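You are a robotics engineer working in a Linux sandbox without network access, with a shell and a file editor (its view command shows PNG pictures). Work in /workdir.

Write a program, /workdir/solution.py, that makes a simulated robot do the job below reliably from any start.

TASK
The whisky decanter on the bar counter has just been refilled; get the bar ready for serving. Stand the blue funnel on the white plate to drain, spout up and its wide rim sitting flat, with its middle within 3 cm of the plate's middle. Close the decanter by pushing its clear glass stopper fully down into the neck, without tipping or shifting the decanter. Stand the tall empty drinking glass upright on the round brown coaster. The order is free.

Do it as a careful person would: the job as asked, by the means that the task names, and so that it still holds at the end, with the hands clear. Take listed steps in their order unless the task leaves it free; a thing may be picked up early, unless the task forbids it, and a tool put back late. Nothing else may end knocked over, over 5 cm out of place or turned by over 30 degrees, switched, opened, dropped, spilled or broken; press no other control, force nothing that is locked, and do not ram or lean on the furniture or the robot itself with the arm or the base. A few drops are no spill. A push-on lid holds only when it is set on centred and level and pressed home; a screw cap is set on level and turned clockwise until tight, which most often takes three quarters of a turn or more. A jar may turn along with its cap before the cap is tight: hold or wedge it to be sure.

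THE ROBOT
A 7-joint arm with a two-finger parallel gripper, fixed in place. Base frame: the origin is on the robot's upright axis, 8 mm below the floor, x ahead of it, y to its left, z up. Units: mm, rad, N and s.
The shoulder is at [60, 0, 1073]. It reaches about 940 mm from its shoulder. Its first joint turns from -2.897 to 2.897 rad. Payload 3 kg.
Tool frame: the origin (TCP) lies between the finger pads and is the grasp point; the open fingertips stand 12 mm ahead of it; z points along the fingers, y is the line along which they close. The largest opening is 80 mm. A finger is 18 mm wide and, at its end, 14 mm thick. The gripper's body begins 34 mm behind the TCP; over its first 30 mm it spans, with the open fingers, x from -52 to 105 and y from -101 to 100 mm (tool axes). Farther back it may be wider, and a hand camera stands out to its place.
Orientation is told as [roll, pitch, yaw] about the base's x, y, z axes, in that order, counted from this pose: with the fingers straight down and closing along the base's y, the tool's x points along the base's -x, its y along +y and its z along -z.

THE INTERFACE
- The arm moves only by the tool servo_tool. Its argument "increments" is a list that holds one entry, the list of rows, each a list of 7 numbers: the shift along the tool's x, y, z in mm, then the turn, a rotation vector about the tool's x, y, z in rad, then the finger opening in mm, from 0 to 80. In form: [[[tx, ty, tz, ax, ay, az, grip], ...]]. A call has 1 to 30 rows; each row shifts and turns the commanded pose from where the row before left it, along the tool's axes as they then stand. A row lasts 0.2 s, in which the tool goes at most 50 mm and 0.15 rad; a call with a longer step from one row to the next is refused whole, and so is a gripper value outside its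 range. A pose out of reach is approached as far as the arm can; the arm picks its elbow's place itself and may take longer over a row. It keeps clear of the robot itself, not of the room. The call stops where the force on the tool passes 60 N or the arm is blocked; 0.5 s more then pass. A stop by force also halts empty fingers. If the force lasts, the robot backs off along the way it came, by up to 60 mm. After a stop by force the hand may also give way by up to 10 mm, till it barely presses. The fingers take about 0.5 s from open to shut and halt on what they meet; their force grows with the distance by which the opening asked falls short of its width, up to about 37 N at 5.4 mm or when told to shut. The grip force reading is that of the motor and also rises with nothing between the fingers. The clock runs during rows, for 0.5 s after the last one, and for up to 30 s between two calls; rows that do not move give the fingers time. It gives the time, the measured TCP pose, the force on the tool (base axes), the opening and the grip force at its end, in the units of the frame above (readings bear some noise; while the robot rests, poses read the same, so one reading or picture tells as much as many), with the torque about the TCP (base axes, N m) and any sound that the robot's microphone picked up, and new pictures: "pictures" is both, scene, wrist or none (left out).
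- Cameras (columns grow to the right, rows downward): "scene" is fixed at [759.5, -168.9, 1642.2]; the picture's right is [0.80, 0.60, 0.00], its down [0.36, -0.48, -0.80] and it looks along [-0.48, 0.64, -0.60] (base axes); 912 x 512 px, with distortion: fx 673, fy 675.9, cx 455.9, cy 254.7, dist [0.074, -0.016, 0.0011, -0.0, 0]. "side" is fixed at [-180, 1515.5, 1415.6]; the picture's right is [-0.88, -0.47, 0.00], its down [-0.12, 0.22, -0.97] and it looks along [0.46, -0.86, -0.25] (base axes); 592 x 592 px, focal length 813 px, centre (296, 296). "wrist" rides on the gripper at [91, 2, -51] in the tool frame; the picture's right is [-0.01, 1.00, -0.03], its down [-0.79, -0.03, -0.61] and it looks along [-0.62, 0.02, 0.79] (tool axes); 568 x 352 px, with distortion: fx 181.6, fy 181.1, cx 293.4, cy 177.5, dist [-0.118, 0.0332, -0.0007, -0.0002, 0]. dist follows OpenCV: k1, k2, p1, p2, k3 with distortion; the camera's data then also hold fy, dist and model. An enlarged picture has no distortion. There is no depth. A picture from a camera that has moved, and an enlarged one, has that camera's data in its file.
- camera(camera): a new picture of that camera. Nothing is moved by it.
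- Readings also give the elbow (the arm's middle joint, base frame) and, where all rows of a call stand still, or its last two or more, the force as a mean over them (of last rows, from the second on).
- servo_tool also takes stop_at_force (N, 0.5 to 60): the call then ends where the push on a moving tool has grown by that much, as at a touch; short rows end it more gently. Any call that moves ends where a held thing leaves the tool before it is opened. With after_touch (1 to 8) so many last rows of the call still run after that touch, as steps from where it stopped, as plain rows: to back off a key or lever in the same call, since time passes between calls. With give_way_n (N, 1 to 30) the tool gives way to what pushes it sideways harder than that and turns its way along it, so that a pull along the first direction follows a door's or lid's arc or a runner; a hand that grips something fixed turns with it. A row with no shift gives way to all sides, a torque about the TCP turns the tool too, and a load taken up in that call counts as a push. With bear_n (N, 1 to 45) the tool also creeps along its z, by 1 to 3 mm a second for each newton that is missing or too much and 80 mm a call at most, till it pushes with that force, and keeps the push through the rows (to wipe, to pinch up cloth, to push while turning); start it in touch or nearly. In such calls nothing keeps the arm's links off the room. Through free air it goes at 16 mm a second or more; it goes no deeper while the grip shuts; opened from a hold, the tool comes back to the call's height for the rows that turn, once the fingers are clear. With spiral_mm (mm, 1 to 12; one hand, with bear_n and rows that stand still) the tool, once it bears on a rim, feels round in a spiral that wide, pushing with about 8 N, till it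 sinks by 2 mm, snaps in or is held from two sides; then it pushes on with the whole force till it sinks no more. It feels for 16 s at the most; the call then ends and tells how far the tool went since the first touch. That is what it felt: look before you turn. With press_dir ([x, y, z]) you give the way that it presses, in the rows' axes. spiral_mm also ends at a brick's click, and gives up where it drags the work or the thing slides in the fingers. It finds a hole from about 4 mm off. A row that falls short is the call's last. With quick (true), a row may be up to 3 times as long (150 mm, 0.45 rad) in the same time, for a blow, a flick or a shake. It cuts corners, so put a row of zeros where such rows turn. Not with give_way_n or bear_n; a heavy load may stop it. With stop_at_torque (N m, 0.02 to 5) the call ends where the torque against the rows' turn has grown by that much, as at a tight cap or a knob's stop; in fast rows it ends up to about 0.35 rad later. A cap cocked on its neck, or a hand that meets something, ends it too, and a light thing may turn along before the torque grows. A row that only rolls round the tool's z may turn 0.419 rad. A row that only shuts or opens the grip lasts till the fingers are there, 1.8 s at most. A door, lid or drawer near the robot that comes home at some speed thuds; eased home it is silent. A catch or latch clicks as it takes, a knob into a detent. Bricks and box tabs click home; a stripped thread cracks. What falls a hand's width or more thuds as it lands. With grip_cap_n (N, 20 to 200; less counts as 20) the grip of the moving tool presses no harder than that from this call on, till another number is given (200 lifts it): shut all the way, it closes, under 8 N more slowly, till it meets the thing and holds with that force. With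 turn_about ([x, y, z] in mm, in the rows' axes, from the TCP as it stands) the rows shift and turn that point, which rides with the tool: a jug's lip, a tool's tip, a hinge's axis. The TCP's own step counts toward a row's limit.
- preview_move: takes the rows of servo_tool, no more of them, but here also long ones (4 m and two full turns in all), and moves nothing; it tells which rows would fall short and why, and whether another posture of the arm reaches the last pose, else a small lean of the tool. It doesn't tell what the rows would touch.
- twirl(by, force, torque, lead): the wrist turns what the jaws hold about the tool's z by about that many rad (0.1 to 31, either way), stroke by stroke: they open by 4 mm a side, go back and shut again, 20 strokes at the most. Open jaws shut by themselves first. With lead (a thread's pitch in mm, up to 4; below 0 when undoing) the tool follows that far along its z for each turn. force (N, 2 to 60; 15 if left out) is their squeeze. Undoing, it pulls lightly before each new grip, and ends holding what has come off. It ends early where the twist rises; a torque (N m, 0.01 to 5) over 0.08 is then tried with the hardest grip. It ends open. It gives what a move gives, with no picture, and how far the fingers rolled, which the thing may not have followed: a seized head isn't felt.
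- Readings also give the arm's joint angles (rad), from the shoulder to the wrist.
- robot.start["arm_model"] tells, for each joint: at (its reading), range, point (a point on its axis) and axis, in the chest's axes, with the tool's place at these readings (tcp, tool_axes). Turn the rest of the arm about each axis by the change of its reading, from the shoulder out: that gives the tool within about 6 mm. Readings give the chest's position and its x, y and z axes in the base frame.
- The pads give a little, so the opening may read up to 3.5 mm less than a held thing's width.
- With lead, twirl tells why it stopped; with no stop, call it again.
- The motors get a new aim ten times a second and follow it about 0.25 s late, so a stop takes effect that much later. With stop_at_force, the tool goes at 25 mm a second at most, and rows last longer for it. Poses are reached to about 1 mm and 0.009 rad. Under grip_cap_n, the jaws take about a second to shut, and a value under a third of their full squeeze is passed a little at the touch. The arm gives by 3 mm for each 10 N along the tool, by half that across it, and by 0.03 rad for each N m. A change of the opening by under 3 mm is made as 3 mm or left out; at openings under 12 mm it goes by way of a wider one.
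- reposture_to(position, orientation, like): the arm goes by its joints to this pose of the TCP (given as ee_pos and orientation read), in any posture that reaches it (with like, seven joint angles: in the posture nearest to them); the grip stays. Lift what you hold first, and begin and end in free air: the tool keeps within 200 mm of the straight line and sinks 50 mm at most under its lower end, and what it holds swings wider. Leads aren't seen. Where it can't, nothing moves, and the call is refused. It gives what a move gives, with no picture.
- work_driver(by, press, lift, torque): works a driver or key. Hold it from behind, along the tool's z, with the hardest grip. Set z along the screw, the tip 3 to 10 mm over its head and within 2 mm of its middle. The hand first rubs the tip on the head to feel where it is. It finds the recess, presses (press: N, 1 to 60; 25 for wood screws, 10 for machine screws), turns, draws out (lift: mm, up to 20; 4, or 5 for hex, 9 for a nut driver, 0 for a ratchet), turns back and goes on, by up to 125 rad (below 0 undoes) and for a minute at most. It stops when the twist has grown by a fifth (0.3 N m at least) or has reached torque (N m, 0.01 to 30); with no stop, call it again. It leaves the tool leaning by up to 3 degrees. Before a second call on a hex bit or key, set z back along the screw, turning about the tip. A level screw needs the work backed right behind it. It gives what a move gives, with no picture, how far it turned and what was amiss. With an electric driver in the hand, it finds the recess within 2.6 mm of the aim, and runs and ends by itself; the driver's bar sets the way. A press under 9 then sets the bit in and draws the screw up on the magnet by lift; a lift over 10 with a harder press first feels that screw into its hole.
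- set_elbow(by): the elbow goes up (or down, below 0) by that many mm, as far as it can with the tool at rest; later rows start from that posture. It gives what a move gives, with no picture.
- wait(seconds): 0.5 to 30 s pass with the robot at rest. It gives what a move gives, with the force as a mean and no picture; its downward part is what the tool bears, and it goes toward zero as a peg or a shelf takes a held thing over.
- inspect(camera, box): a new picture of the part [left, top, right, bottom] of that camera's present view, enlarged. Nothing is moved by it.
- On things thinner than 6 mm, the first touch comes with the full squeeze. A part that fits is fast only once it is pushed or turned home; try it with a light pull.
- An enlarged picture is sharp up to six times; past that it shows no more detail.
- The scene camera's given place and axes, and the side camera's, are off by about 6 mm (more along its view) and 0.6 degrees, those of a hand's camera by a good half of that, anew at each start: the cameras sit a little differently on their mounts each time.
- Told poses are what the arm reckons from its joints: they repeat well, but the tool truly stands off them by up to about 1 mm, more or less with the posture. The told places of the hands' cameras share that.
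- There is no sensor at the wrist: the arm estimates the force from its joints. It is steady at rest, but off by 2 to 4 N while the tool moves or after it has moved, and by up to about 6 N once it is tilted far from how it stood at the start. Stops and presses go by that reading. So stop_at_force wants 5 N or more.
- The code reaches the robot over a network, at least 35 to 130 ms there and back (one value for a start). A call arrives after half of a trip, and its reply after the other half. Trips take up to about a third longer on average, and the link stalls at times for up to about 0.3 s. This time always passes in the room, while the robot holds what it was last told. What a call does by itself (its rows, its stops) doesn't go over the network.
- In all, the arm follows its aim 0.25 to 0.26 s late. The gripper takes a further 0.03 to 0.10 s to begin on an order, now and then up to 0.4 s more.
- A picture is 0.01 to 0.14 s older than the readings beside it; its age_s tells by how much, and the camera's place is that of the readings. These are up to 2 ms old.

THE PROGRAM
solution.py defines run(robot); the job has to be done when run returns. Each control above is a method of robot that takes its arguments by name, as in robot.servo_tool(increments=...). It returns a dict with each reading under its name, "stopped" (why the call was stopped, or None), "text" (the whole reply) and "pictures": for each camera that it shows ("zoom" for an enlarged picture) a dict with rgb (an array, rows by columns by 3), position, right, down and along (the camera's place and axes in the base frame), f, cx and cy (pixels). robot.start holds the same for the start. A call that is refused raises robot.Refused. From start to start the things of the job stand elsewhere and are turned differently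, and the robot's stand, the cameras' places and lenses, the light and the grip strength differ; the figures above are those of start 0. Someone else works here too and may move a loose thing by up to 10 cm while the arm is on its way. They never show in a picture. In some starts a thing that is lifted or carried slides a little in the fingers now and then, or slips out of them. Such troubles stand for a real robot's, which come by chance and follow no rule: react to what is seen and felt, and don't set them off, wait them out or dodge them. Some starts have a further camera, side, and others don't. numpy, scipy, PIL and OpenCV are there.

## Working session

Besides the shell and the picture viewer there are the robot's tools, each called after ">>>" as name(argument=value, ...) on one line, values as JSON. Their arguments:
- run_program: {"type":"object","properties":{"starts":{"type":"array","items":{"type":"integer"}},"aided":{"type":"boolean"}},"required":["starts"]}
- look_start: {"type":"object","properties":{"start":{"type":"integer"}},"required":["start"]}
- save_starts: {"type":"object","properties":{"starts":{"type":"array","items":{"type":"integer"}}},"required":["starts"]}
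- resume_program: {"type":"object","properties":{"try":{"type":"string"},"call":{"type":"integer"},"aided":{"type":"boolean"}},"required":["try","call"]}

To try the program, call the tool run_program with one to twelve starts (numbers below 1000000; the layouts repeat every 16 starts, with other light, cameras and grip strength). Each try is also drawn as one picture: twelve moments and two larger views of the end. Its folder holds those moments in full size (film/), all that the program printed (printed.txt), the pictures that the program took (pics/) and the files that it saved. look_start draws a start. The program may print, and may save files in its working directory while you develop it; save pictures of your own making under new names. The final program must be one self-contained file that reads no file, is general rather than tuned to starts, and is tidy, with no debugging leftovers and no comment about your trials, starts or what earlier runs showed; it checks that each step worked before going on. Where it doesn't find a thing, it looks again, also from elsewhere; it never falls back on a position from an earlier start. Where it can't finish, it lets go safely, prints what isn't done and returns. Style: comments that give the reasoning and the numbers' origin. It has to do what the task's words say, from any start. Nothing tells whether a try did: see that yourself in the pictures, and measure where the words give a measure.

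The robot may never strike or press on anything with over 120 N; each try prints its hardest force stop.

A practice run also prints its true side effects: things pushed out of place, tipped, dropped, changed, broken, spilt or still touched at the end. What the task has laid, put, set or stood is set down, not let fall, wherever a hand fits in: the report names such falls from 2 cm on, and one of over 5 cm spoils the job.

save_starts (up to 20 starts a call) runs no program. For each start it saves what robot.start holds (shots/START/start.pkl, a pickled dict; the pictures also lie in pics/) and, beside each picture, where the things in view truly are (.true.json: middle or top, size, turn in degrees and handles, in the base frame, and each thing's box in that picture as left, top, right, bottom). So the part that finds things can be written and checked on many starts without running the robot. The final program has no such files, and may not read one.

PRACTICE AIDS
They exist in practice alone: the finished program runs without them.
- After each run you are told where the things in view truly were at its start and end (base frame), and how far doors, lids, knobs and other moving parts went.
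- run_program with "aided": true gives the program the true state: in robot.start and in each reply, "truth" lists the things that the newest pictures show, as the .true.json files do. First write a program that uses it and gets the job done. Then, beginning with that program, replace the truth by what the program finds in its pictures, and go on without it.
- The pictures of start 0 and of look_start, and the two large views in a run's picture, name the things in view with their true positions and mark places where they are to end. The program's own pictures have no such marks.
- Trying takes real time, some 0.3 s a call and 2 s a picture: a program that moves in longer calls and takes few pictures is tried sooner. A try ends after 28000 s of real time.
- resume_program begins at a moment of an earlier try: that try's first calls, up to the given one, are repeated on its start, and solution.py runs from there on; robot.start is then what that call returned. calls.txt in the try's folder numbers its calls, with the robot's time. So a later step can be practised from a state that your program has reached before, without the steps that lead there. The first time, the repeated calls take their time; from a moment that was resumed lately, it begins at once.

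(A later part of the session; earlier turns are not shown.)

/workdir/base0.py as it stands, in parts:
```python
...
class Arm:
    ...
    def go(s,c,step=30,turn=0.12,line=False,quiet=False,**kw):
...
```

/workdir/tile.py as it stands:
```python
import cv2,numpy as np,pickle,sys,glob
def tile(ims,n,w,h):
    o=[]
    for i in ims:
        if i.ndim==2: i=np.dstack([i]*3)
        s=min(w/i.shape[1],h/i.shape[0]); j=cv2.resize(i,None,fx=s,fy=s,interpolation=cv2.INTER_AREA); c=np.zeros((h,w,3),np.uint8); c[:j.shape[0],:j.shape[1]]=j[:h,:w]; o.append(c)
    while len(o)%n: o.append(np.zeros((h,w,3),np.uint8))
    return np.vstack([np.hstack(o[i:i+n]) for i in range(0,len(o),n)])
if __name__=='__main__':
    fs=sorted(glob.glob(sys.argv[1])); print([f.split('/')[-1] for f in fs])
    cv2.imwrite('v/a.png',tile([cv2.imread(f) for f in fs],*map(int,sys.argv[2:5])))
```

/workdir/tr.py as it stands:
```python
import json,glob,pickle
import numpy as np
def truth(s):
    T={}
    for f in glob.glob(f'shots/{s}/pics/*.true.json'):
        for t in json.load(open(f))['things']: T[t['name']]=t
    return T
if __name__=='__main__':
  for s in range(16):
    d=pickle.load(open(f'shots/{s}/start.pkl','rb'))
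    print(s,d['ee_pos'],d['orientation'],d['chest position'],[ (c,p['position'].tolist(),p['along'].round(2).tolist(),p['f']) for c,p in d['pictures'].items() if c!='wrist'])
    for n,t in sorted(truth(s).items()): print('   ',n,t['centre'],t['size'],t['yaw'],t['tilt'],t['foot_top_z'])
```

View /workdir/v/a.png

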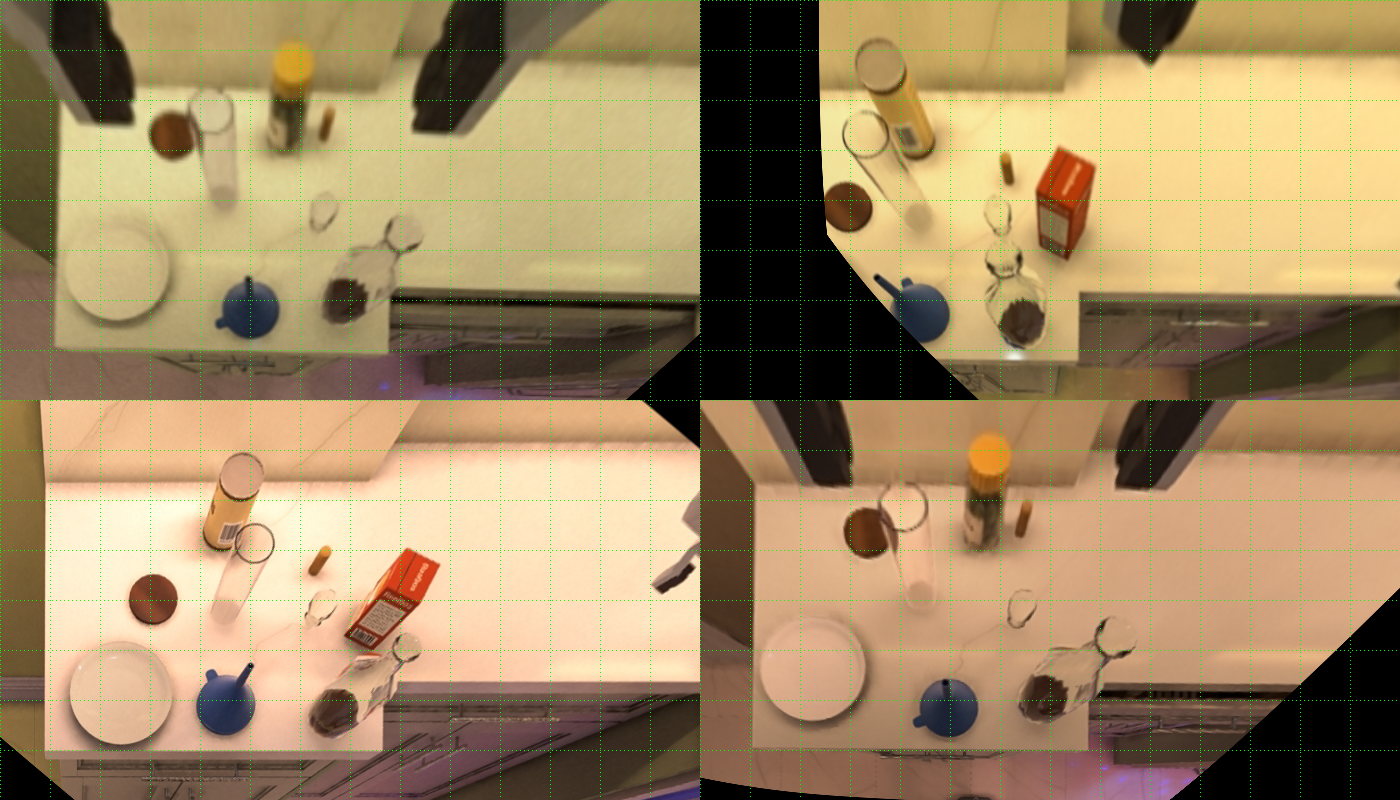

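```bash
cd /workdir; cat > src/00_head.py <<'E'
"""Get the bar ready: glass on the coaster, funnel on the plate, stopper in the decanter.

The hand camera surveys the counter.  Each thing is found by matching its
shape, a solid of revolution, in several pictures at once; the same outlines
correct the cameras' mounting errors.  All else on the counter becomes a
height map that, with the wall cabinet, the moves are planned around.  Every
thing is looked at again just before it is touched and after it is let go.

Units: mm, rad, N.  Places are in the base frame unless they are called
(u, v, w): along the counter's front edge, toward the wall, and above the top.
"""
import cv2
import numpy as np
from scipy import ndimage
from scipy.optimize import least_squares
from scipy.spatial.transform import Rotation

UP = np.array([0.0, 0.0, 1.0])


class Trouble(Exception):
    """A step did not work out; the text tells what was seen or felt."""


def unit(v):
    return v / np.maximum(np.linalg.norm(v, axis=-1, keepdims=True), 1e-9)


def level(angle):
    """Horizontal unit vectors at these angles from the x axis."""
    return np.stack([np.cos(angle), np.sin(angle), np.zeros_like(angle)], -1)


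def ramp(x, low, high):
    """0 at low, 1 at high, straight between and level beyond."""
    return np.clip((x - low) / (high - low), 0, 1)


def turn(vector):
    return Rotation.from_rotvec(vector).as_matrix()


E
cat > src/10_kin.py <<'E'
# ---------------------------------------------------------------- the arm's shape

SHOULDER = np.array([60.0, 0.0, 1073.0])
FINGERS_DOWN = np.diag([-1.0, 1.0, -1.0])    # the tool's axes at orientation 0

# Link lengths, as the points of arm_model give them.  Both long links are
# cranked at the elbow, and the last joint's axis passes beside the wrist.
UPPER_ARM, FOREARM, CRANK, WRIST_OFFSET, HAND_LENGTH = 316.0, 384.0, 82.5, 88.0, 207.2

# Balls (x, y, z, radius) that cover the links, each in the frame that
# link_frames gives it.  The forearm bulges to its left beside the wrist.
LINK_BALLS = [
    [(0, 0, 130, 62), (0, 0, 220, 62), (82, 40, 316, 66), (82, -40, 316, 66)],
    [(0, 0, -300, 62), (0, 0, -230, 58), (0, 45, -170, 52), (0, 80, -110, 42),
     (0, 88, -55, 42), (0, 78, 0, 54), (0, 5, 0, 56)],
    [(45, 0, 0, 50), (88, 0, -36, 50), (88, 0, 10, 50), (88, 0, 55, 48), (88, 0, 88, 48)],
    # The hand, in the tool frame: body, the grip above it, the box on its
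    # back, and the camera with its bracket.
    [(0, y, z, 28) for y in (-78, -39, 0, 39, 78) for z in (-60, -100)]
    + [(0, -72, -122, 30), (-32, 0, -62, 32), (55, 0, -85, 22), (98, 0, -62, 28)],
]


def axes_of(orientation):
    return Rotation.from_euler("xyz", orientation).as_matrix() @ FINGERS_DOWN


def about(axis, angle):
    """Matrices that turn about the x (0), y (1) or z (2) axis."""
    angle = np.asarray(angle, float)
    i, j = (axis + 1) % 3, (axis + 2) % 3
    m = np.zeros(angle.shape + (3, 3))
    m[..., axis, axis] = 1
    m[..., i, i] = m[..., j, j] = np.cos(angle)
    m[..., j, i] = np.sin(angle)
    m[..., i, j] = -m[..., j, i]
    return m


def bearing(point):
    """The direction in which a point lies from the arm's upright axis."""
    point = np.asarray(point)
    return np.arctan2(point[..., 1] - SHOULDER[1], point[..., 0] - SHOULDER[0])


def hand_axes(heading, tilt, roll):
    """Fingers leaning by tilt from straight down toward heading.  At roll 0
    the camera trails under them, at roll -pi it rides on top."""
    return about(2, heading) @ about(1, -np.asarray(tilt)) @ FINGERS_DOWN @ about(2, roll)


def link_frames(q):
    """(origin, axes) of upper arm, forearm, wrist and tool at joint angles q."""
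    q = np.moveaxis(np.asarray(q, float), -1, 0)
    upper = about(2, q[0]) @ about(1, q[1]) @ about(2, q[2])
    bent = upper @ about(1, q[3])
    wrist = SHOULDER + upper @ [CRANK, 0, UPPER_ARM] + bent @ [-CRANK, 0, FOREARM]
    fore = bent @ about(2, q[4])
    head = fore @ about(1, q[5])
    tcp = wrist + head @ [-WRIST_OFFSET, 0, HAND_LENGTH]
    return [(SHOULDER + 0 * tcp, upper), (wrist, fore), (wrist, head * [-1, -1, 1]),
            (tcp, head @ about(2, q[6]))]


def arm_balls(q):
    """Middles and radii of the balls that cover the arm and the hand's body."""
    middles = [origin[..., None, :] + np.array(balls)[:, :3] @ np.swapaxes(axes, -1, -2)
               for (origin, axes), balls in zip(link_frames(q), LINK_BALLS)]
    return np.concatenate(middles, -2), np.concatenate(LINK_BALLS)[:, 3]


def posture(tcp, axes):
    """Joint angles for tool poses, elbow up, with all links in the one plane
    through the shoulder and the tool's z (joint 5 at zero).  This has a closed
    form and passes smoothly through a straight wrist.  NaN if out of reach."""
    z = axes[..., 2]
    left = unit(np.cross(tcp - SHOULDER, z))
    wrist = tcp - SHOULDER - HAND_LENGTH * z + WRIST_OFFSET * np.cross(left, z)
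    span = np.linalg.norm(wrist, axis=-1)
    a, b = np.hypot(UPPER_ARM, CRANK), np.hypot(FOREARM, CRANK)
    with np.errstate(invalid="ignore"):
        rise = np.arccos((span**2 + a * a - b * b) / (2 * span * a)) + np.arctan(CRANK / UPPER_ARM)
        fall = np.arccos((span**2 + b * b - a * a) / (2 * span * b)) + np.arctan(CRANK / FOREARM)
    ahead = unit(wrist)
    below = np.cross(left, ahead)
    upper = np.cos(rise)[..., None] * ahead - np.sin(rise)[..., None] * below
    fore = np.cos(fall)[..., None] * ahead + np.sin(fall)[..., None] * below

    def angle(start, end, axis):
        return np.arctan2((np.cross(start, end) * axis).sum(-1), (start * end).sum(-1))

    # Of the two ways to aim the upper arm, take the one that faces the work.
    hinge = unit(np.cross(UP, upper) + 1e-7 * left)
    hinge = hinge * np.sign((hinge * left).sum(-1))[..., None]
    # The last joint's range is centred on -pi/4.
    roll = (angle(left, axes[..., 1], z) + 1.25 * np.pi) % (2 * np.pi) - 1.25 * np.pi
    return np.stack([np.arctan2(-hinge[..., 0], hinge[..., 1]), angle(UP, upper, hinge),
                     angle(hinge, left, upper), rise + fall, 0 * span,
                     angle(fore, z, left), roll], -1)


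E
cat > src/20_view.py <<'E'
# ---------------------------------------------------------------- pictures

class View:
    """A picture with its camera.  `error` is shared by all views of a camera:
    how far it truly sits from its told place (shift and turn, in its own axes)."""

    def __init__(self, camera, picture, reading, error):
        self.camera, self.error = camera, error
        self.told_place = np.array(picture["position"], float)
        self.told_axes = Rotation.from_matrix(
            [picture["right"], picture["down"], picture["along"]]).as_matrix()
        self.focal = np.array([picture["f"], picture.get("fy", picture["f"])])
        # The told centre counts from the picture's corner, not its first pixel.
        self.centre = np.array([picture["cx"], picture["cy"]]) - 0.5
        self.dist = np.array(picture.get("dist", np.zeros(5)), float)
        self.rgb = np.asarray(picture["rgb"])
        self.size = np.array(self.rgb.shape[1::-1])
        # Logarithms make contrasts independent of exposure and colour cast.
        self.log = np.log(cv2.GaussianBlur(self.rgb.astype(np.float32), (0, 0), 0.6) + 12)
        self.grey = self.log.mean(2)
        self.open = self._unhidden(reading)

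    def pose(self):
        return (self.told_place + self.error[:3] @ self.told_axes,
                turn(self.error[3:]) @ self.told_axes)

    @property
    def place(self):
        return self.told_place + self.error[:3] @ self.told_axes

    def project(self, points):
        place, axes = self.pose()
        p = (points - place) @ axes.T
        depth = np.maximum(p[..., 2], 1.0)
        x, y = p[..., 0] / depth, p[..., 1] / depth
        k1, k2, p1, p2, k3 = self.dist
        r = np.minimum(x * x + y * y, 6.0)      # the polynomial is void far outside
        gain = 1 + r * (k1 + r * (k2 + r * k3)) + 2 * np.clip(p1 * y + p2 * x, -0.1, 0.1)
        return np.stack([x * gain + p2 * r, y * gain + p1 * r], -1) * self.focal + self.centre

    def scale(self, point):
        """Pixels for each mm at that point."""
        place, axes = self.pose()
        return self.focal[0] / max((point - place) @ axes[2], 1.0)

    def sees(self, pixels):
        return sample(self.open, pixels) > 0.99

    def _unhidden(self, reading):
        """1 where the robot itself is not in the picture."""
        mask = np.ones(self.grey.shape, np.float32)
        tcp, axes = np.array(reading["ee_pos"]), axes_of(reading["orientation"])
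        half = reading["finger_gap"] / 2
        for side in (-1, 1):
            finger = [(x, side * (half + y), z) for x in (-12, 12)
                      for y, z in ((-2, 15), (17, 15), (-2, -40), (32, -40))]
            corners = self.project(tcp + np.array(finger) @ axes.T)
            cv2.fillConvexPoly(mask, cv2.convexHull(corners.astype(np.int32)), 0)
        if self.camera == "wrist":
            edge = self.project(tcp + np.linspace((-24, -110, -30), (-24, 110, -30), 12) @ axes.T)
            cv2.fillPoly(mask, [np.vstack([edge, edge[::-1] * (1, 0) + (0, 9999)]).astype(np.int32)], 0)
        else:
            for middle, radius in zip(*arm_balls(reading["joint angles"])):
                if self.scale(middle) * radius < self.focal[0]:
                    cv2.circle(mask, self.project(middle).astype(int),
                               int(1.2 * radius * self.scale(middle)), 0, -1)
        return mask


def sample(image, pixels):
    """The image's values at pixels of any array shape; 0 outside it."""
    flat = np.clip(pixels, -9, 9999).astype(np.float32).reshape(-1, 2)
    grid = np.vstack([flat, np.zeros((-len(flat) % 512 or 512, 2), np.float32)])
    values = cv2.remap(image, grid.reshape(-1, 512, 2), None, cv2.INTER_LINEAR)
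    return values.reshape((-1,) + image.shape[2:])[:len(flat)].reshape(
        pixels.shape[:-1] + image.shape[2:])


E
cat > src/30_counter.py <<'E'
# ---------------------------------------------------------------- the counter

# The furniture's measures, triangulated from the cameras.  The top juts out
# over BAY_WIDTH from its left corner and runs on to the right STEP further back.
BAY_WIDTH, STEP, WALL = 670.0, 132.0, 530.0
USUAL_HEIGHT = 915.0       # a kitchen top; only the first guess for measuring it

# Stretches of the top's outline: from, to, and the direction into the top.
COUNTER_EDGES = [((0, 0), (BAY_WIDTH, 0), (0, 1)), ((0, 0), (0, WALL), (1, 0)),
                 ((BAY_WIDTH, 0), (BAY_WIDTH, STEP), (-1, 0)),
                 ((BAY_WIDTH, STEP), (BAY_WIDTH + 500, STEP), (0, 1))]


class Counter:
    """The counter's frame: x, y, z of the top's front left corner, and its turn."""

    def __init__(self, state):
        self.state = np.array(state, float)

    @property
    def height(self):
        return self.state[2]

    def to_base(self, uvw):
        return self.state[:3] + np.asarray(uvw, float) @ about(2, self.state[3]).T

    def to_local(self, points):
        return (points - self.state[:3]) @ about(2, self.state[3])


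def mesh(us, vs, w=0.0):
    """A grid of points, indexed [u, v]."""
    u, v = np.meshgrid(us, vs, indexing="ij")
    return np.stack([u, v, np.full(u.shape, w)], -1).astype(float)


def find_counter(views):
    """Lay the pictures onto the top's plane and try the outline at every turn
    and shift: the top is lighter than whatever lies beyond its edges.
    Gives the counter and the share of its outline that was seen."""
    cell, n = 8.0, 180
    line = cell * np.arange(-n, n + 1)
    plane = mesh(line + SHOULDER[0], line, USUAL_HEIGHT)
    slope, seen = np.zeros(plane.shape[:2] + (2,), np.float32), 0
    for view in views:
        pixels = view.project(plane)
        valid = ndimage.binary_erosion(view.sees(pixels), iterations=4)
        if valid.any():
            grey = ndimage.median_filter(sample(view.grey, pixels), 5)
            light = ramp(ndimage.maximum_filter(grey, 7) - np.percentile(grey[valid], 90), -0.7, -0.35)
            g = np.stack(np.gradient(ndimage.gaussian_filter(grey, 1.5)), -1)
            slope += g * (valid * light / (np.linalg.norm(g, axis=-1) + 0.04))[..., None]
            seen = seen + valid
    slope /= np.sqrt(np.maximum(seen, 1))[..., None]

    # The work is within reach, so the shoulder stands before the bay.
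    us, vs = n + np.arange(-125, 38), n + np.arange(15, 90)
    best = (-np.inf, None)
    for yaw in np.radians(np.arange(-180, 180, 1.5)):
        axes = about(2, yaw)[:2, :2]
        index = (plane[..., :2] - SHOULDER[:2]) @ axes.T / cell + n
        turned = sample(slope, index[..., ::-1]) @ axes
        sums = np.cumsum(turned[..., 0], 1), np.cumsum(turned[..., 1], 0)
        score, length = 0, 0
        for start, end, inward in COUNTER_EDGES:
            table = sums[abs(inward[1])]
            a, b = (np.round(np.array(p) / cell).astype(int) for p in (start, end))
            score = score + sum(inward) * (table[np.ix_(us + b[0], vs + b[1])]
                                           - table[np.ix_(us + a[0], vs + a[1])])
            length += abs(b - a).sum()
        i, j = np.unravel_index(score.argmax(), score.shape)
        if score[i, j] / length > best[0]:
            corner = SHOULDER[:2] + axes @ [line[us[i]], line[vs[j]]]
            best = (score[i, j] / length, Counter([*corner, USUAL_HEIGHT, yaw]))
    return best[1], best[0]


E
cat > lib.py <<'E'
import glob,pickle,time,sys
for f in sorted(glob.glob('/workdir/src/[0-9]*.py')): exec(compile(open(f).read(),f,'exec'))
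from tile import tile
from tr import truth
np.set_printoptions(precision=2,suppress=True,linewidth=200)
def load(s): return pickle.load(open(f'/workdir/shots/{s}/start.pkl','rb'))
E
cat > t3.py <<'E'
from lib import *
L=pickle.load(open('runs/003_start3/log.pkl','rb'))
for l in L[14::3]:
    r=l['read'];p,R=link_frames(r['joint angles'])[3];q=posture(p,R);p2,R2=link_frames(q)[3]
    print(p-r['ee_pos'],abs(R-axes_of(r['orientation'])).max().round(3),q,abs(p2-p).max().round(3),abs(R2-R).max().round(4))
for s in list(range(32))+[1000,50001,700002,999999]:
    d=load(s);vs=[View(c,p,d,np.zeros(6)) for c,p in d['pictures'].items() if c!='side']
    t=time.time();c,sc=find_counter(vs);T=truth(s%16)
    print(s,round(sc,2),c.state,c.to_local(SHOULDER)[:2].round(),[c.to_local(np.array(T[n]['centre']))[:2].round().astype(int).tolist() for n in('side plate','funnel','crystal decanter','highball glass','coaster')],round(time.time()-t,1))
out=[]
for s,cam in[(9,'scene'),(28,'scene'),(16,'scene'),(4,'scene'),(3,'wrist'),(8,'wrist')]:
    d=load(s);v=View(cam,d['pictures'][cam],d,np.zeros(6));im=v.rgb[...,::-1].copy()
    if cam!='wrist':
        for m,r in zip(*arm_balls(d['joint angles'])): cv2.circle(im,v.project(m).astype(int),int(r*v.scale(m)),(0,255,0),1)
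    else: im[v.open==0,1]=200
    out.append(im)
cv2.imwrite('v/a.png',tile(out,2,800,450))
E
python3 t3.py
```

```text
[-0.28  0.48 -0.31] 0.001 [ 0.82 -0.55 -0.    2.17  0.    1.52 -0.  ] 0.0 0.0
[ 1.08 -0.35 -0.22] 0.003 [ 0.82 -0.61 -0.01  2.73  0.    0.03 -3.14] 0.0 0.0
[ 1.07 -0.01 -0.26] 0.002 [ 1.07 -0.25  0.02  2.56  0.   -0.17 -3.14] 0.0 0.0
[ 0.49  0.16 -0.25] 0.002 [ 1.3   0.86  0.    1.14  0.    0.29 -3.14] 0.0 0.0
[ 0.21  0.29 -0.08] 0.001 [ 0.35 -0.29  0.02  2.07  0.    1.36  0.01] 0.0 0.0Traceback (most recent call last):
  File "/workdir/t3.py", line 8, in <module>
    t=time.time();c,sc=find_counter(vs);T=truth(s%16)
                       ~~~~~~~~~~~~^^^^
  File "/workdir/src/30_counter.py", line 68, in find_counter
    score = score + sum(inward) * (table[np.ix_(us + b[0], vs + b[1])]
                                   ~~~~~^^^^^^^^^^^^^^^^^^^^^^^^^^^^^^
IndexError: index 361 is out of bounds for axis 0 with size 361
```

View /workdir/v/a.png

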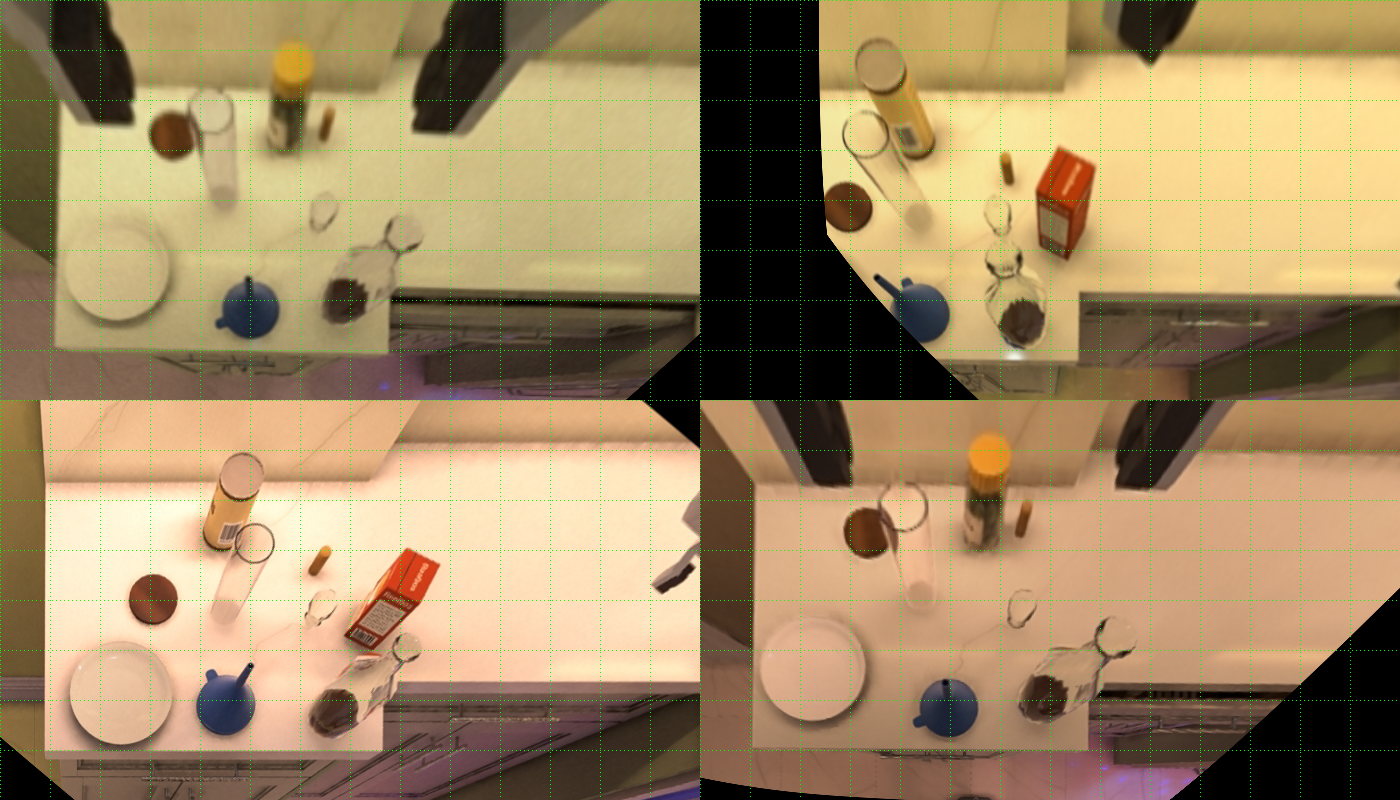

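```bash
cd /workdir; sed -i 's/np.arange(-125, 38)/np.arange(-125, 30)/' src/30_counter.py; python3 t3.py | tail -36 | sed 's/  */ /g'
```

```text
0 0.62 [ 12.53 630.67 915. -0.89] [ 520. -360.] [[206, 131], [421, 61], [601, 72], [355, 312], [324, 463]] 1.6
1 0.71 [-46.05 422.13 915. -0.05] [ 128. -416.] [[169, 130], [427, 106], [585, 57], [301, 339], [142, 341]] 1.5
2 0.89 [ 37.73 654.3 915. -0.86] [ 512. -408.] [[141, 98], [345, 94], [552, 62], [344, 272], [203, 291]] 1.4
3 0.59 [ 59.31 644.83 915. -0.92] [ 512. -392.] [[176, 89], [488, 68], [643, 60], [339, 279], [96, 285]] 1.5
4 0.74 [-35.46 619.97 915. -0.76] [ 496. -384.] [[126, 170], [357, 172], [610, 63], [356, 326], [73, 431]] 1.5
5 0.79 [ 35.2 452.43 915. -0.68] [ 304. -336.] [[163, 103], [382, 153], [554, 57], [334, 319], [54, 395]] 1.5
6 0.76 [-47.53 647.92 915. -0.81] [ 544. -368.] [[144, 175], [415, 124], [604, 85], [387, 273], [100, 448]] 1.6
7 0.67 [ 40.06 622.09 915. -0.89] [ 496. -376.] [[217, 104], [454, 127], [616, 122], [324, 292], [90, 378]] 1.7
8 0.62 [-81.42 650.54 915. -0.79] [ 560. -360.] [[95, 118], [400, 63], [585, 81], [374, 317], [219, 452]] 1.8
9 0.63 [243.78 312.44 915. -0.92] [ 136. -336.] [[87, 202], [335, 67], [508, 103], [344, 309], [58, 477]] 1.6
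10 0.75 [-59.57 378.85 915. -0.13] [ 168. -360.] [[154, 98], [381, 176], [613, 112], [338, 346], [178, 403]] 1.4
11 0.53 [-29.64 474.06 915. -0.68] [ 368. -312.] [[149, 104], [363, 96], [586, 48], [310, 330], [53, 367]] 1.3
12 1.03 [428. 520. 915. -1.57] [ 520. -368.] [[136, 159], [385, 86], [573, 105], [337, 312], [230, 436]] 1.5
13 0.43 [-53.13 651.7 915. -0.84] [ 560. -352.] [[156, 87], [361, 77], [529, 112], [377, 325], [40, 268]] 1.5
14 0.52 [-77.85 468.6 915. -0.73] [ 416. -256.] [[95, 159], [420, 70], [599, 89], [332, 336], [64, 371]] 1.5
15 0.85 [361.59 512.49 915. -1.52] [ 496. -328.] [[161, 138], [397, 83], [597, 51], [367, 303], [113, 335]] 1.5
16 0.38 [103.42 683.69 915. -0.89] [ 504. -464.] [[190, 27], [405, -43], [585, -32], [339, 208], [308, 359]] 1.4
17 0.8 [-53.62 430.54 915. -0.05] [ 136. -424.] [[177, 122], [435, 98], [593, 49], [309, 331], [150, 333]] 1.5
18 0.8 [ 27.34 666.47 915. -0.86] [ 528. -408.] [[157, 98], [361, 94], [568, 62], [360, 272], [219, 291]] 1.5
19 0.54 [ 64.18 638.48 915. -0.92] [ 504. -392.] [[168, 89], [480, 68], [635, 60], [331, 279], [88, 285]] 1.5
20 0.69 [-24.15 620.26 915. -0.76] [ 488. -392.] [[118, 162], [349, 164], [602, 55], [348, 318], [65, 423]] 1.5
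21 0.53 [ 39.19 480.68 915. -0.71] [ 328. -352.] [[176, 83], [394, 139], [567, 47], [341, 304], [59, 372]] 1.5
22 0.87 [-47.48 627.91 915. -0.79] [ 520. -368.] [[135, 186], [404, 127], [592, 83], [380, 277], [97, 459]] 1.3
23 0.73 [ 47.46 638.38 915. -0.89] [ 504. -392.] [[225, 88], [462, 111], [624, 106], [332, 276], [98, 362]] 1.4
24 0.66 [-81.29 641.4 915. -0.76] [ 544. -368.] [[91, 122], [395, 59], [580, 72], [376, 313], [225, 452]] 1.4
25 0.67 [243.78 312.44 915. -0.92] [ 136. -336.] [[87, 202], [335, 67], [508, 103], [344, 309], [58, 477]] 1.6
26 0.67 [-24.66 386. 915. -0.16] [ 144. -368.] [[118, 90], [343, 174], [577, 116], [296, 342], [134, 395]] 1.7
27 0.67 [-30.8 473.03 915. -0.65] [ 360. -320.] [[152, 102], [366, 88], [587, 35], [319, 323], [62, 367]] 1.5
28 0.86 [436. 520. 915. -1.57] [ 520. -376.] [[136, 151], [385, 78], [573, 97], [337, 304], [230, 428]] 1.5
29 0.79 [-42.02 642.12 915. -0.81] [ 536. -368.] [[144, 82], [348, 66], [517, 97], [371, 314], [33, 265]] 1.6
30 0.59 [-101.04 478.72 915. -0.73] [ 440. -248.] [[119, 167], [444, 78], [623, 97], [356, 344], [88, 379]] 1.5
31 0.7 [362.01 504.5 915. -1.52] [ 488. -328.] [[153, 138], [389, 83], [589, 51], [359, 303], [105, 335]] 1.7
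1000 0.71 [-75.49 635.9 915. -0.76] [ 536. -368.] [[83, 122], [387, 59], [572, 72], [368, 313], [217, 452]] 1.5
50001 0.64 [-53.62 430.54 915. -0.05] [ 136. -424.] [[177, 122], [435, 98], [593, 49], [309, 331], [150, 333]] 1.4
700002 0.51 [576.09 227.86 915. -0.84] [-176. -536.] [[-534, -20], [-330, -30], [-124, -67], [-326, 148], [-467, 171]] 1.4
999999 0.72 [354.02 504.08 915. -1.52] [ 488. -320.] [[153, 146], [389, 91], [589, 59], [359, 311], [105, 343]] 1.5
```

View /workdir/v/a.png

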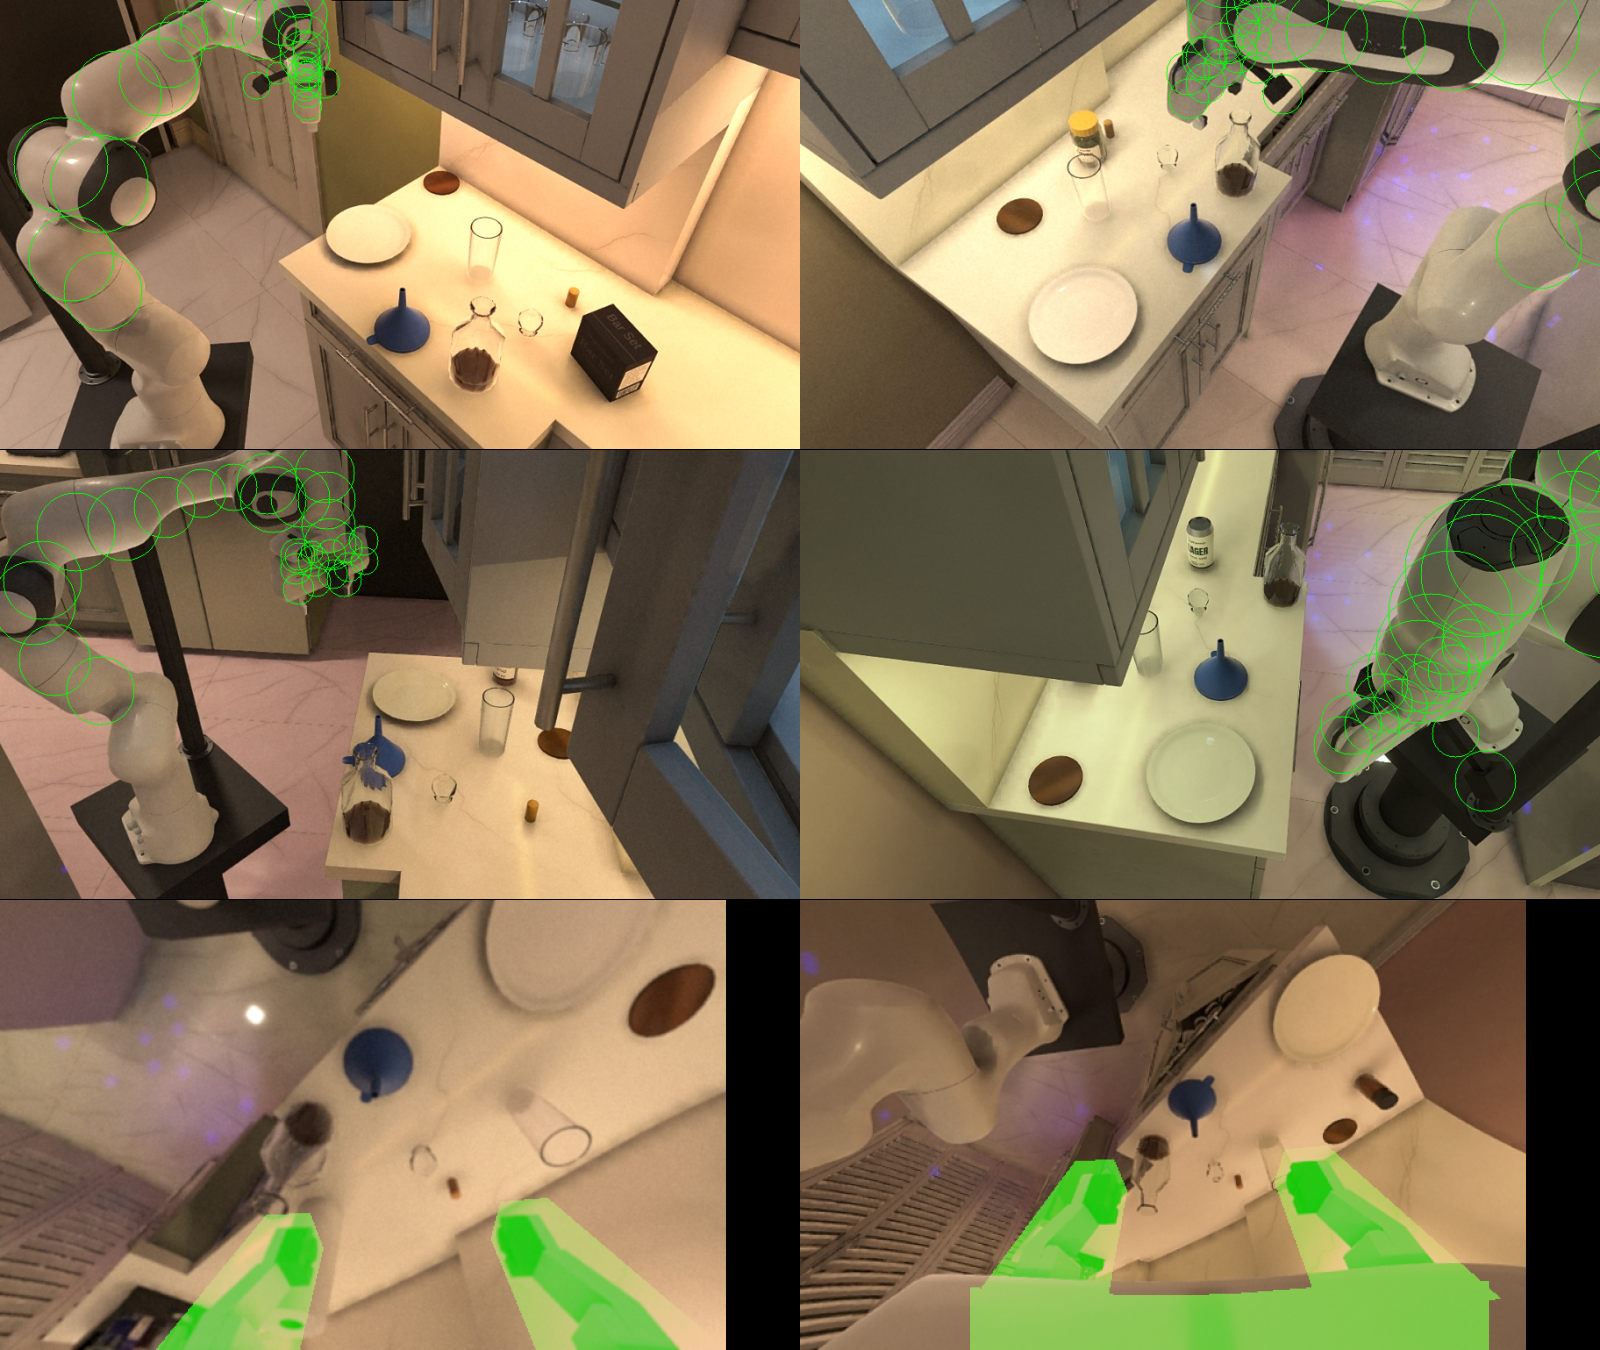

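```bash
cd /workdir; df -h . | tail -1; python3 - <<'E'
s=open('src/20_view.py').read()
s=s.replace("np.linspace((-24, -110, -30), (-24, 110, -30), 12)","np.linspace((20, -130, -31), (20, 130, -31), 12)")
open('src/20_view.py','w').write(s)
E
cat > dev_log.py <<'E'


import pickle as _pickle, time as _time
class _Logged:
    def __init__(s,robot):
        s._r=robot; s.Refused=robot.Refused; s.start=robot.start; s.log=[]; s._add('start',{},robot.start)
    def _add(s,name,kw,r):
        r=dict(r); r['pictures']={c:{k:v for k,v in p.items() if k!='rgb'} for c,p in (r.get('pictures') or {}).items()}
        s.log.append((name,kw,r))
    def __getattr__(s,name):
        f=getattr(s._r,name)
        def call(**kw):
            try: r=f(**kw)
            except s.Refused as e: print('  [refused]',name,e); raise
            s._add(name,kw,r)
            if r.get('stopped') or r.get('heard'): print('  [%d %s t=%s]'%(len(s.log)-1,name,r.get('t')),str(r.get('stopped'))[:70],'| heard:',r.get('heard'),r.get('ee_pos'),r.get('force'),r.get('finger_gap'))
            return r
        return call
_run=run
def run(robot):
    L=_Logged(robot); t=_time.process_time()
    np.set_printoptions(precision=2,suppress=True,linewidth=200)
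    try: _run(L)
    finally: _pickle.dump(L.log,open('log.pkl','wb')); print('cpu',round(_time.process_time()-t))
E
cat >> lib.py <<'E'
def load_run(d):
    """log with pictures put back; entries (name, kwargs, reply, last reading)"""
    L=pickle.load(open(d+'/log.pkl','rb')); files={}
    for f in sorted(glob.glob(d+'/pics/*.png')): files.setdefault(f.split('_')[-1][:-4],[]).append(f)
    out=[];rd=None
    for n,kw,r in L:
        if 'joint angles' in r: rd=r
        for c,p in r['pictures'].items(): p['rgb']=cv2.imread(files[c].pop(0))[...,::-1].copy()
        out.append((n,kw,r,rd))
    return out
def views_of(L,err=None):
    err=err or {c:np.zeros(6) for c in('wrist','scene','side')};V=[]
    for i,(n,kw,r,rd) in enumerate(L):
        for c,p in r['pictures'].items():
            cam=kw.get('camera',c);v=View(cam,p,rd,err[cam]);v.zoomed=c=='zoom';v.call=i;v.reading=rd;v.truth=r.get('truth');V.append(v)
    return V,err
def run_truth(L):
    T={}
    for n,kw,r,rd in L:
        for t in r.get('truth') or []: T[t['name']]=t
    return T
E
cat > exp1.py <<'E'
def run(robot):
    err={c:np.zeros(6) for c in('wrist','scene','side')}
    st={'r':robot.start}; T={t['name']:t for t in robot.start['truth']}
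    views=[View(c,p,robot.start,err[c]) for c,p in robot.start['pictures'].items() if c!='side']
    def go(p,R):
        q=posture(p,R)
        try: st['r']=robot.reposture_to(position=p.tolist(),orientation=Rotation.from_matrix(R@FINGERS_DOWN).as_euler('xyz').tolist(),like=q.tolist())
        except robot.Refused: return
        if abs(st['r']['joint angles']-q).max()>0.15: print('posture',q,st['r']['joint angles'])
    def snap(c='wrist'):
        r=robot.camera(camera=c); T.update({t['name']:t for t in r['truth']}); v=View(c,r['pictures'][c],st['r'],err[c]); views.append(v); return v
    def zoom(v,name,dz,rad):
        if name not in T: return
        P=np.array(T[name]['centre'])+dz*UP; c=v.project(P); h=max(rad*v.scale(P),v.size[1]/12)
        if v.sees(c[None])[0]:
            try: r=robot.inspect(camera=v.camera,box=[*map(float,c-h),*map(float,c+h)]); T.update({t['name']:t for t in r['truth']})
            except robot.Refused: pass
    C,sc=find_counter(views)
    p0=np.array(robot.start['ee_pos']); nrm=C.state[3]+np.pi/2
    mid=nrm+np.clip(bearing(C.to_base([335,200,0]))-nrm,-0.3,0.3)
    b0=bearing(p0); sg=np.sign(b0-mid)
    for i,b in enumerate((b0,mid+0.4*sg,mid-0.4*sg)):
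        go(SHOULDER+300*level(b)+190*UP,hand_axes(b,0,0))
        if i: snap()
    C,sc2=find_counter(views); print(sc,sc2,C.state)
    go(SHOULDER+320*level(b)+190*UP,hand_axes(b,0.3,-np.pi)); snap('scene'); snap('side')
    T.setdefault('decanter stopper',{'centre':C.to_base([510,250,38])})
    for u in (0,175,350,525,700)[::(1 if sg<0 else -1)]:
        p=C.to_base([u,40,335]); b=bearing(p); off=(C.to_base([335,300,0])-p)@level(b+np.pi/2)
        go(p,hand_axes(b,0.95,-np.pi+np.clip(off/700,-0.45,0.45))); v=snap()
        if u in(350,525): zoom(v,'decanter stopper',10,80)
        if u in(350,700): zoom(v,'crystal decanter',100,45)
        if u in(175,525): zoom(v,'funnel',-15,90)
        if u==350: zoom(v,'highball glass',72,60)
    print({n:t.get('size') for n,t in T.items()})
E
cat src/[0-3]*.py exp1.py dev_log.py > solution.py; python3 -c "
from lib import *
print(hand_axes(0.,0.95,-np.pi+0.4)@[-.6,0,.8])"
```

```text
/dev/vda        252G  1.7G   80G   3% /
[ 0.33  0.23 -0.91]
```

>>> run_program(starts=[32,33,46], aided=true)

```text
start 32: the program ran to its end; ended at 22 s after 23 calls; force stops 0; side effects: none; picture: runs/006_start32/film.png
truly, at the start (base frame, mm): funnel middle [325.0, 342.0, 985.0], turned -136.0 degrees; side plate middle [244.0, 553.0, 932.0], turned 112.0 degrees; crystal decanter middle [447.0, 209.0, 1026.0], turned -73.0 degrees; highball glass middle [479.0, 551.0, 995.0], turned -47.0 degrees; coaster middle [576.0, 670.0, 926.0], turned 151.0 degrees; decanter stopper middle [509.0, 356.0, 960.0], turned -11.0 degrees; wine cork middle [651.0, 450.0, 944.0], turned -50.0 degrees
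truly, at the end (base frame, mm): funnel middle [325.0, 342.0, 985.0], turned -136.0 degrees; side plate middle [244.0, 553.0, 932.0], turned 112.0 degrees; crystal decanter middle [447.0, 209.0, 1026.0], turned -73.0 degrees; highball glass middle [479.0, 551.0, 995.0], turned -47.0 degrees; coaster middle [576.0, 670.0, 926.0], turned 151.0 degrees; decanter stopper middle [509.0, 356.0, 960.0], turned -11.0 degrees
0.6598875341775048 1.0779627280066644 [ 16.82 604.88 915.    -0.86]
{'funnel': [135.0, 115.0, 125.0], 'side plate': [200.0, 197.0, 20.0], 'crystal decanter': [92.0, 92.0, 207.0], 'highball glass': [66.0, 63.0, 145.0], 'coaster': [96.0, 96.0, 7.0], 'decanter stopper': [48.0, 48.0, 76.0], 'wine cork': [22.0, 22.0, 44.0], 'caramel syrup bottle': [59.0, 56.0, 201.0]}
cpu 4

start 33: the program ran to its end; ended at 23 s after 24 calls; force stops 0; side effects: none; picture: runs/006_start33/film.png
truly, at the start (base frame, mm): funnel middle [386.0, 506.0, 968.0], turned 76.0 degrees; side plate middle [130.0, 543.0, 915.0], turned -27.0 degrees; crystal decanter middle [541.0, 448.0, 1009.0], turned 42.0 degrees; highball glass middle [272.0, 745.0, 978.0], turned 170.0 degrees; coaster middle [114.0, 755.0, 909.0], turned -28.0 degrees
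truly, at the end (base frame, mm): funnel middle [386.0, 506.0, 968.0], turned 76.0 degrees; side plate middle [130.0, 543.0, 915.0], turned -27.0 degrees; crystal decanter middle [541.0, 448.0, 1009.0], turned 42.0 degrees; highball glass middle [272.0, 745.0, 978.0], turned 170.0 degrees; coaster middle [114.0, 755.0, 909.0], turned -28.0 degrees; decanter stopper middle [480.0, 646.0, 943.0], turned -3.0 degrees
0.6934414693325989 1.0846174545711316 [-54.04 422.55 915.    -0.05]
{'funnel': [135.0, 115.0, 125.0], 'side plate': [200.0, 197.0, 20.0], 'crystal decanter': [92.0, 92.0, 207.0], 'highball glass': [66.0, 63.0, 145.0], 'coaster': [96.0, 96.0, 7.0], 'decanter stopper': [48.0, 48.0, 76.0], 'bitters bottle': [45.0, 43.0, 128.0]}
cpu 4

start 46: the program ran to its end; ended at 21 s after 22 calls; force stops 0; side effects: none; picture: runs/006_start46/film.png
truly, at the start (base frame, mm): funnel middle [281.0, 240.0, 972.0], turned -102.0 degrees; side plate middle [99.0, 523.0, 919.0], turned -125.0 degrees; crystal decanter middle [427.0, 134.0, 1013.0], turned 91.0 degrees; highball glass middle [394.0, 496.0, 982.0], turned -25.0 degrees; coaster middle [218.0, 701.0, 913.0], turned 62.0 degrees; whisky tumbler middle [478.0, 439.0, 1447.0], turned -38.0 degrees; oregano jar middle [585.0, 183.0, 957.0], turned -89.0 degrees; decanter stopper middle [474.0, 309.0, 947.0], turned -42.0 degrees; whisky tumbler middle [390.0, 517.0, 1447.0], turned -47.0 degrees; shot glass middle [492.0, 571.0, 1432.0], turned -56.0 degrees
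truly, at the end (base frame, mm): funnel middle [281.0, 240.0, 972.0], turned -102.0 degrees; side plate middle [99.0, 523.0, 919.0], turned -125.0 degrees; crystal decanter middle [427.0, 134.0, 1013.0], turned 91.0 degrees; highball glass middle [394.0, 496.0, 982.0], turned -25.0 degrees; coaster middle [218.0, 701.0, 913.0], turned 62.0 degrees; oregano jar middle [585.0, 183.0, 957.0], turned -89.0 degrees; decanter stopper middle [474.0, 309.0, 947.0], turned -42.0 degrees; whisky tumbler middle [478.0, 439.0, 1447.0], turned -38.0 degrees
0.7992444627914777 1.163288585297002 [-83.99 459.64 915.    -0.71]
  [refused] reposture_to it found no way there; nothing moved
{'funnel': [135.0, 115.0, 125.0], 'side plate': [200.0, 197.0, 20.0], 'crystal decanter': [92.0, 92.0, 207.0], 'highball glass': [66.0, 63.0, 145.0], 'coaster': [96.0, 96.0, 7.0], 'whisky tumbler': [80.0, 76.0, 88.0], 'oregano jar': [44.0, 42.0, 95.0], 'decanter stopper': [48.0, 48.0, 76.0], 'shot glass': [46.0, 44.0, 58.0]}
cpu 4
```

```bash
cd /workdir; python3 -c "
from lib import *
out=[]
for d in ['runs/006_start32','runs/006_start46']:
    V,_=views_of(load_run(d)); out+=[v.rgb[...,::-1] for v in V if v.camera=='wrist' and not v.zoomed][1:]+[[v.rgb[...,::-1] for v in V if v.camera=='scene'][1]]
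    print([v.reading['joint angles'] for v in V if v.camera=='wrist' and not v.zoomed][3:])
cv2.imwrite('v/a.png',tile(out,4,470,292))
"
```

```text
[[1.613, -0.159, -0.023, 2.197, -0.01, 0.15, -3.585], [1.403, -0.552, -0.037, 2.559, -0.049, 0.182, -3.522], [1.061, -0.866, -0.026, 2.754, -0.054, 0.302, -3.197], [0.628, -0.953, -0.014, 2.798, -0.038, 0.347, -2.81], [0.204, -0.749, 0.016, 2.69, 0.019, 0.253, -2.705]]
[[1.82, -0.56, -0.016, 2.562, -0.037, 0.192, -3.56], [1.56, -1.063, -0.031, 2.845, -0.059, 0.41, -3.51], [1.56, -1.063, -0.031, 2.845, -0.059, 0.41, -3.51], [0.497, -1.335, -0.009, 2.934, -0.023, 0.59, -2.738], [0.11, -0.894, -0.03, 2.768, -0.061, 0.319, -2.646]]
```

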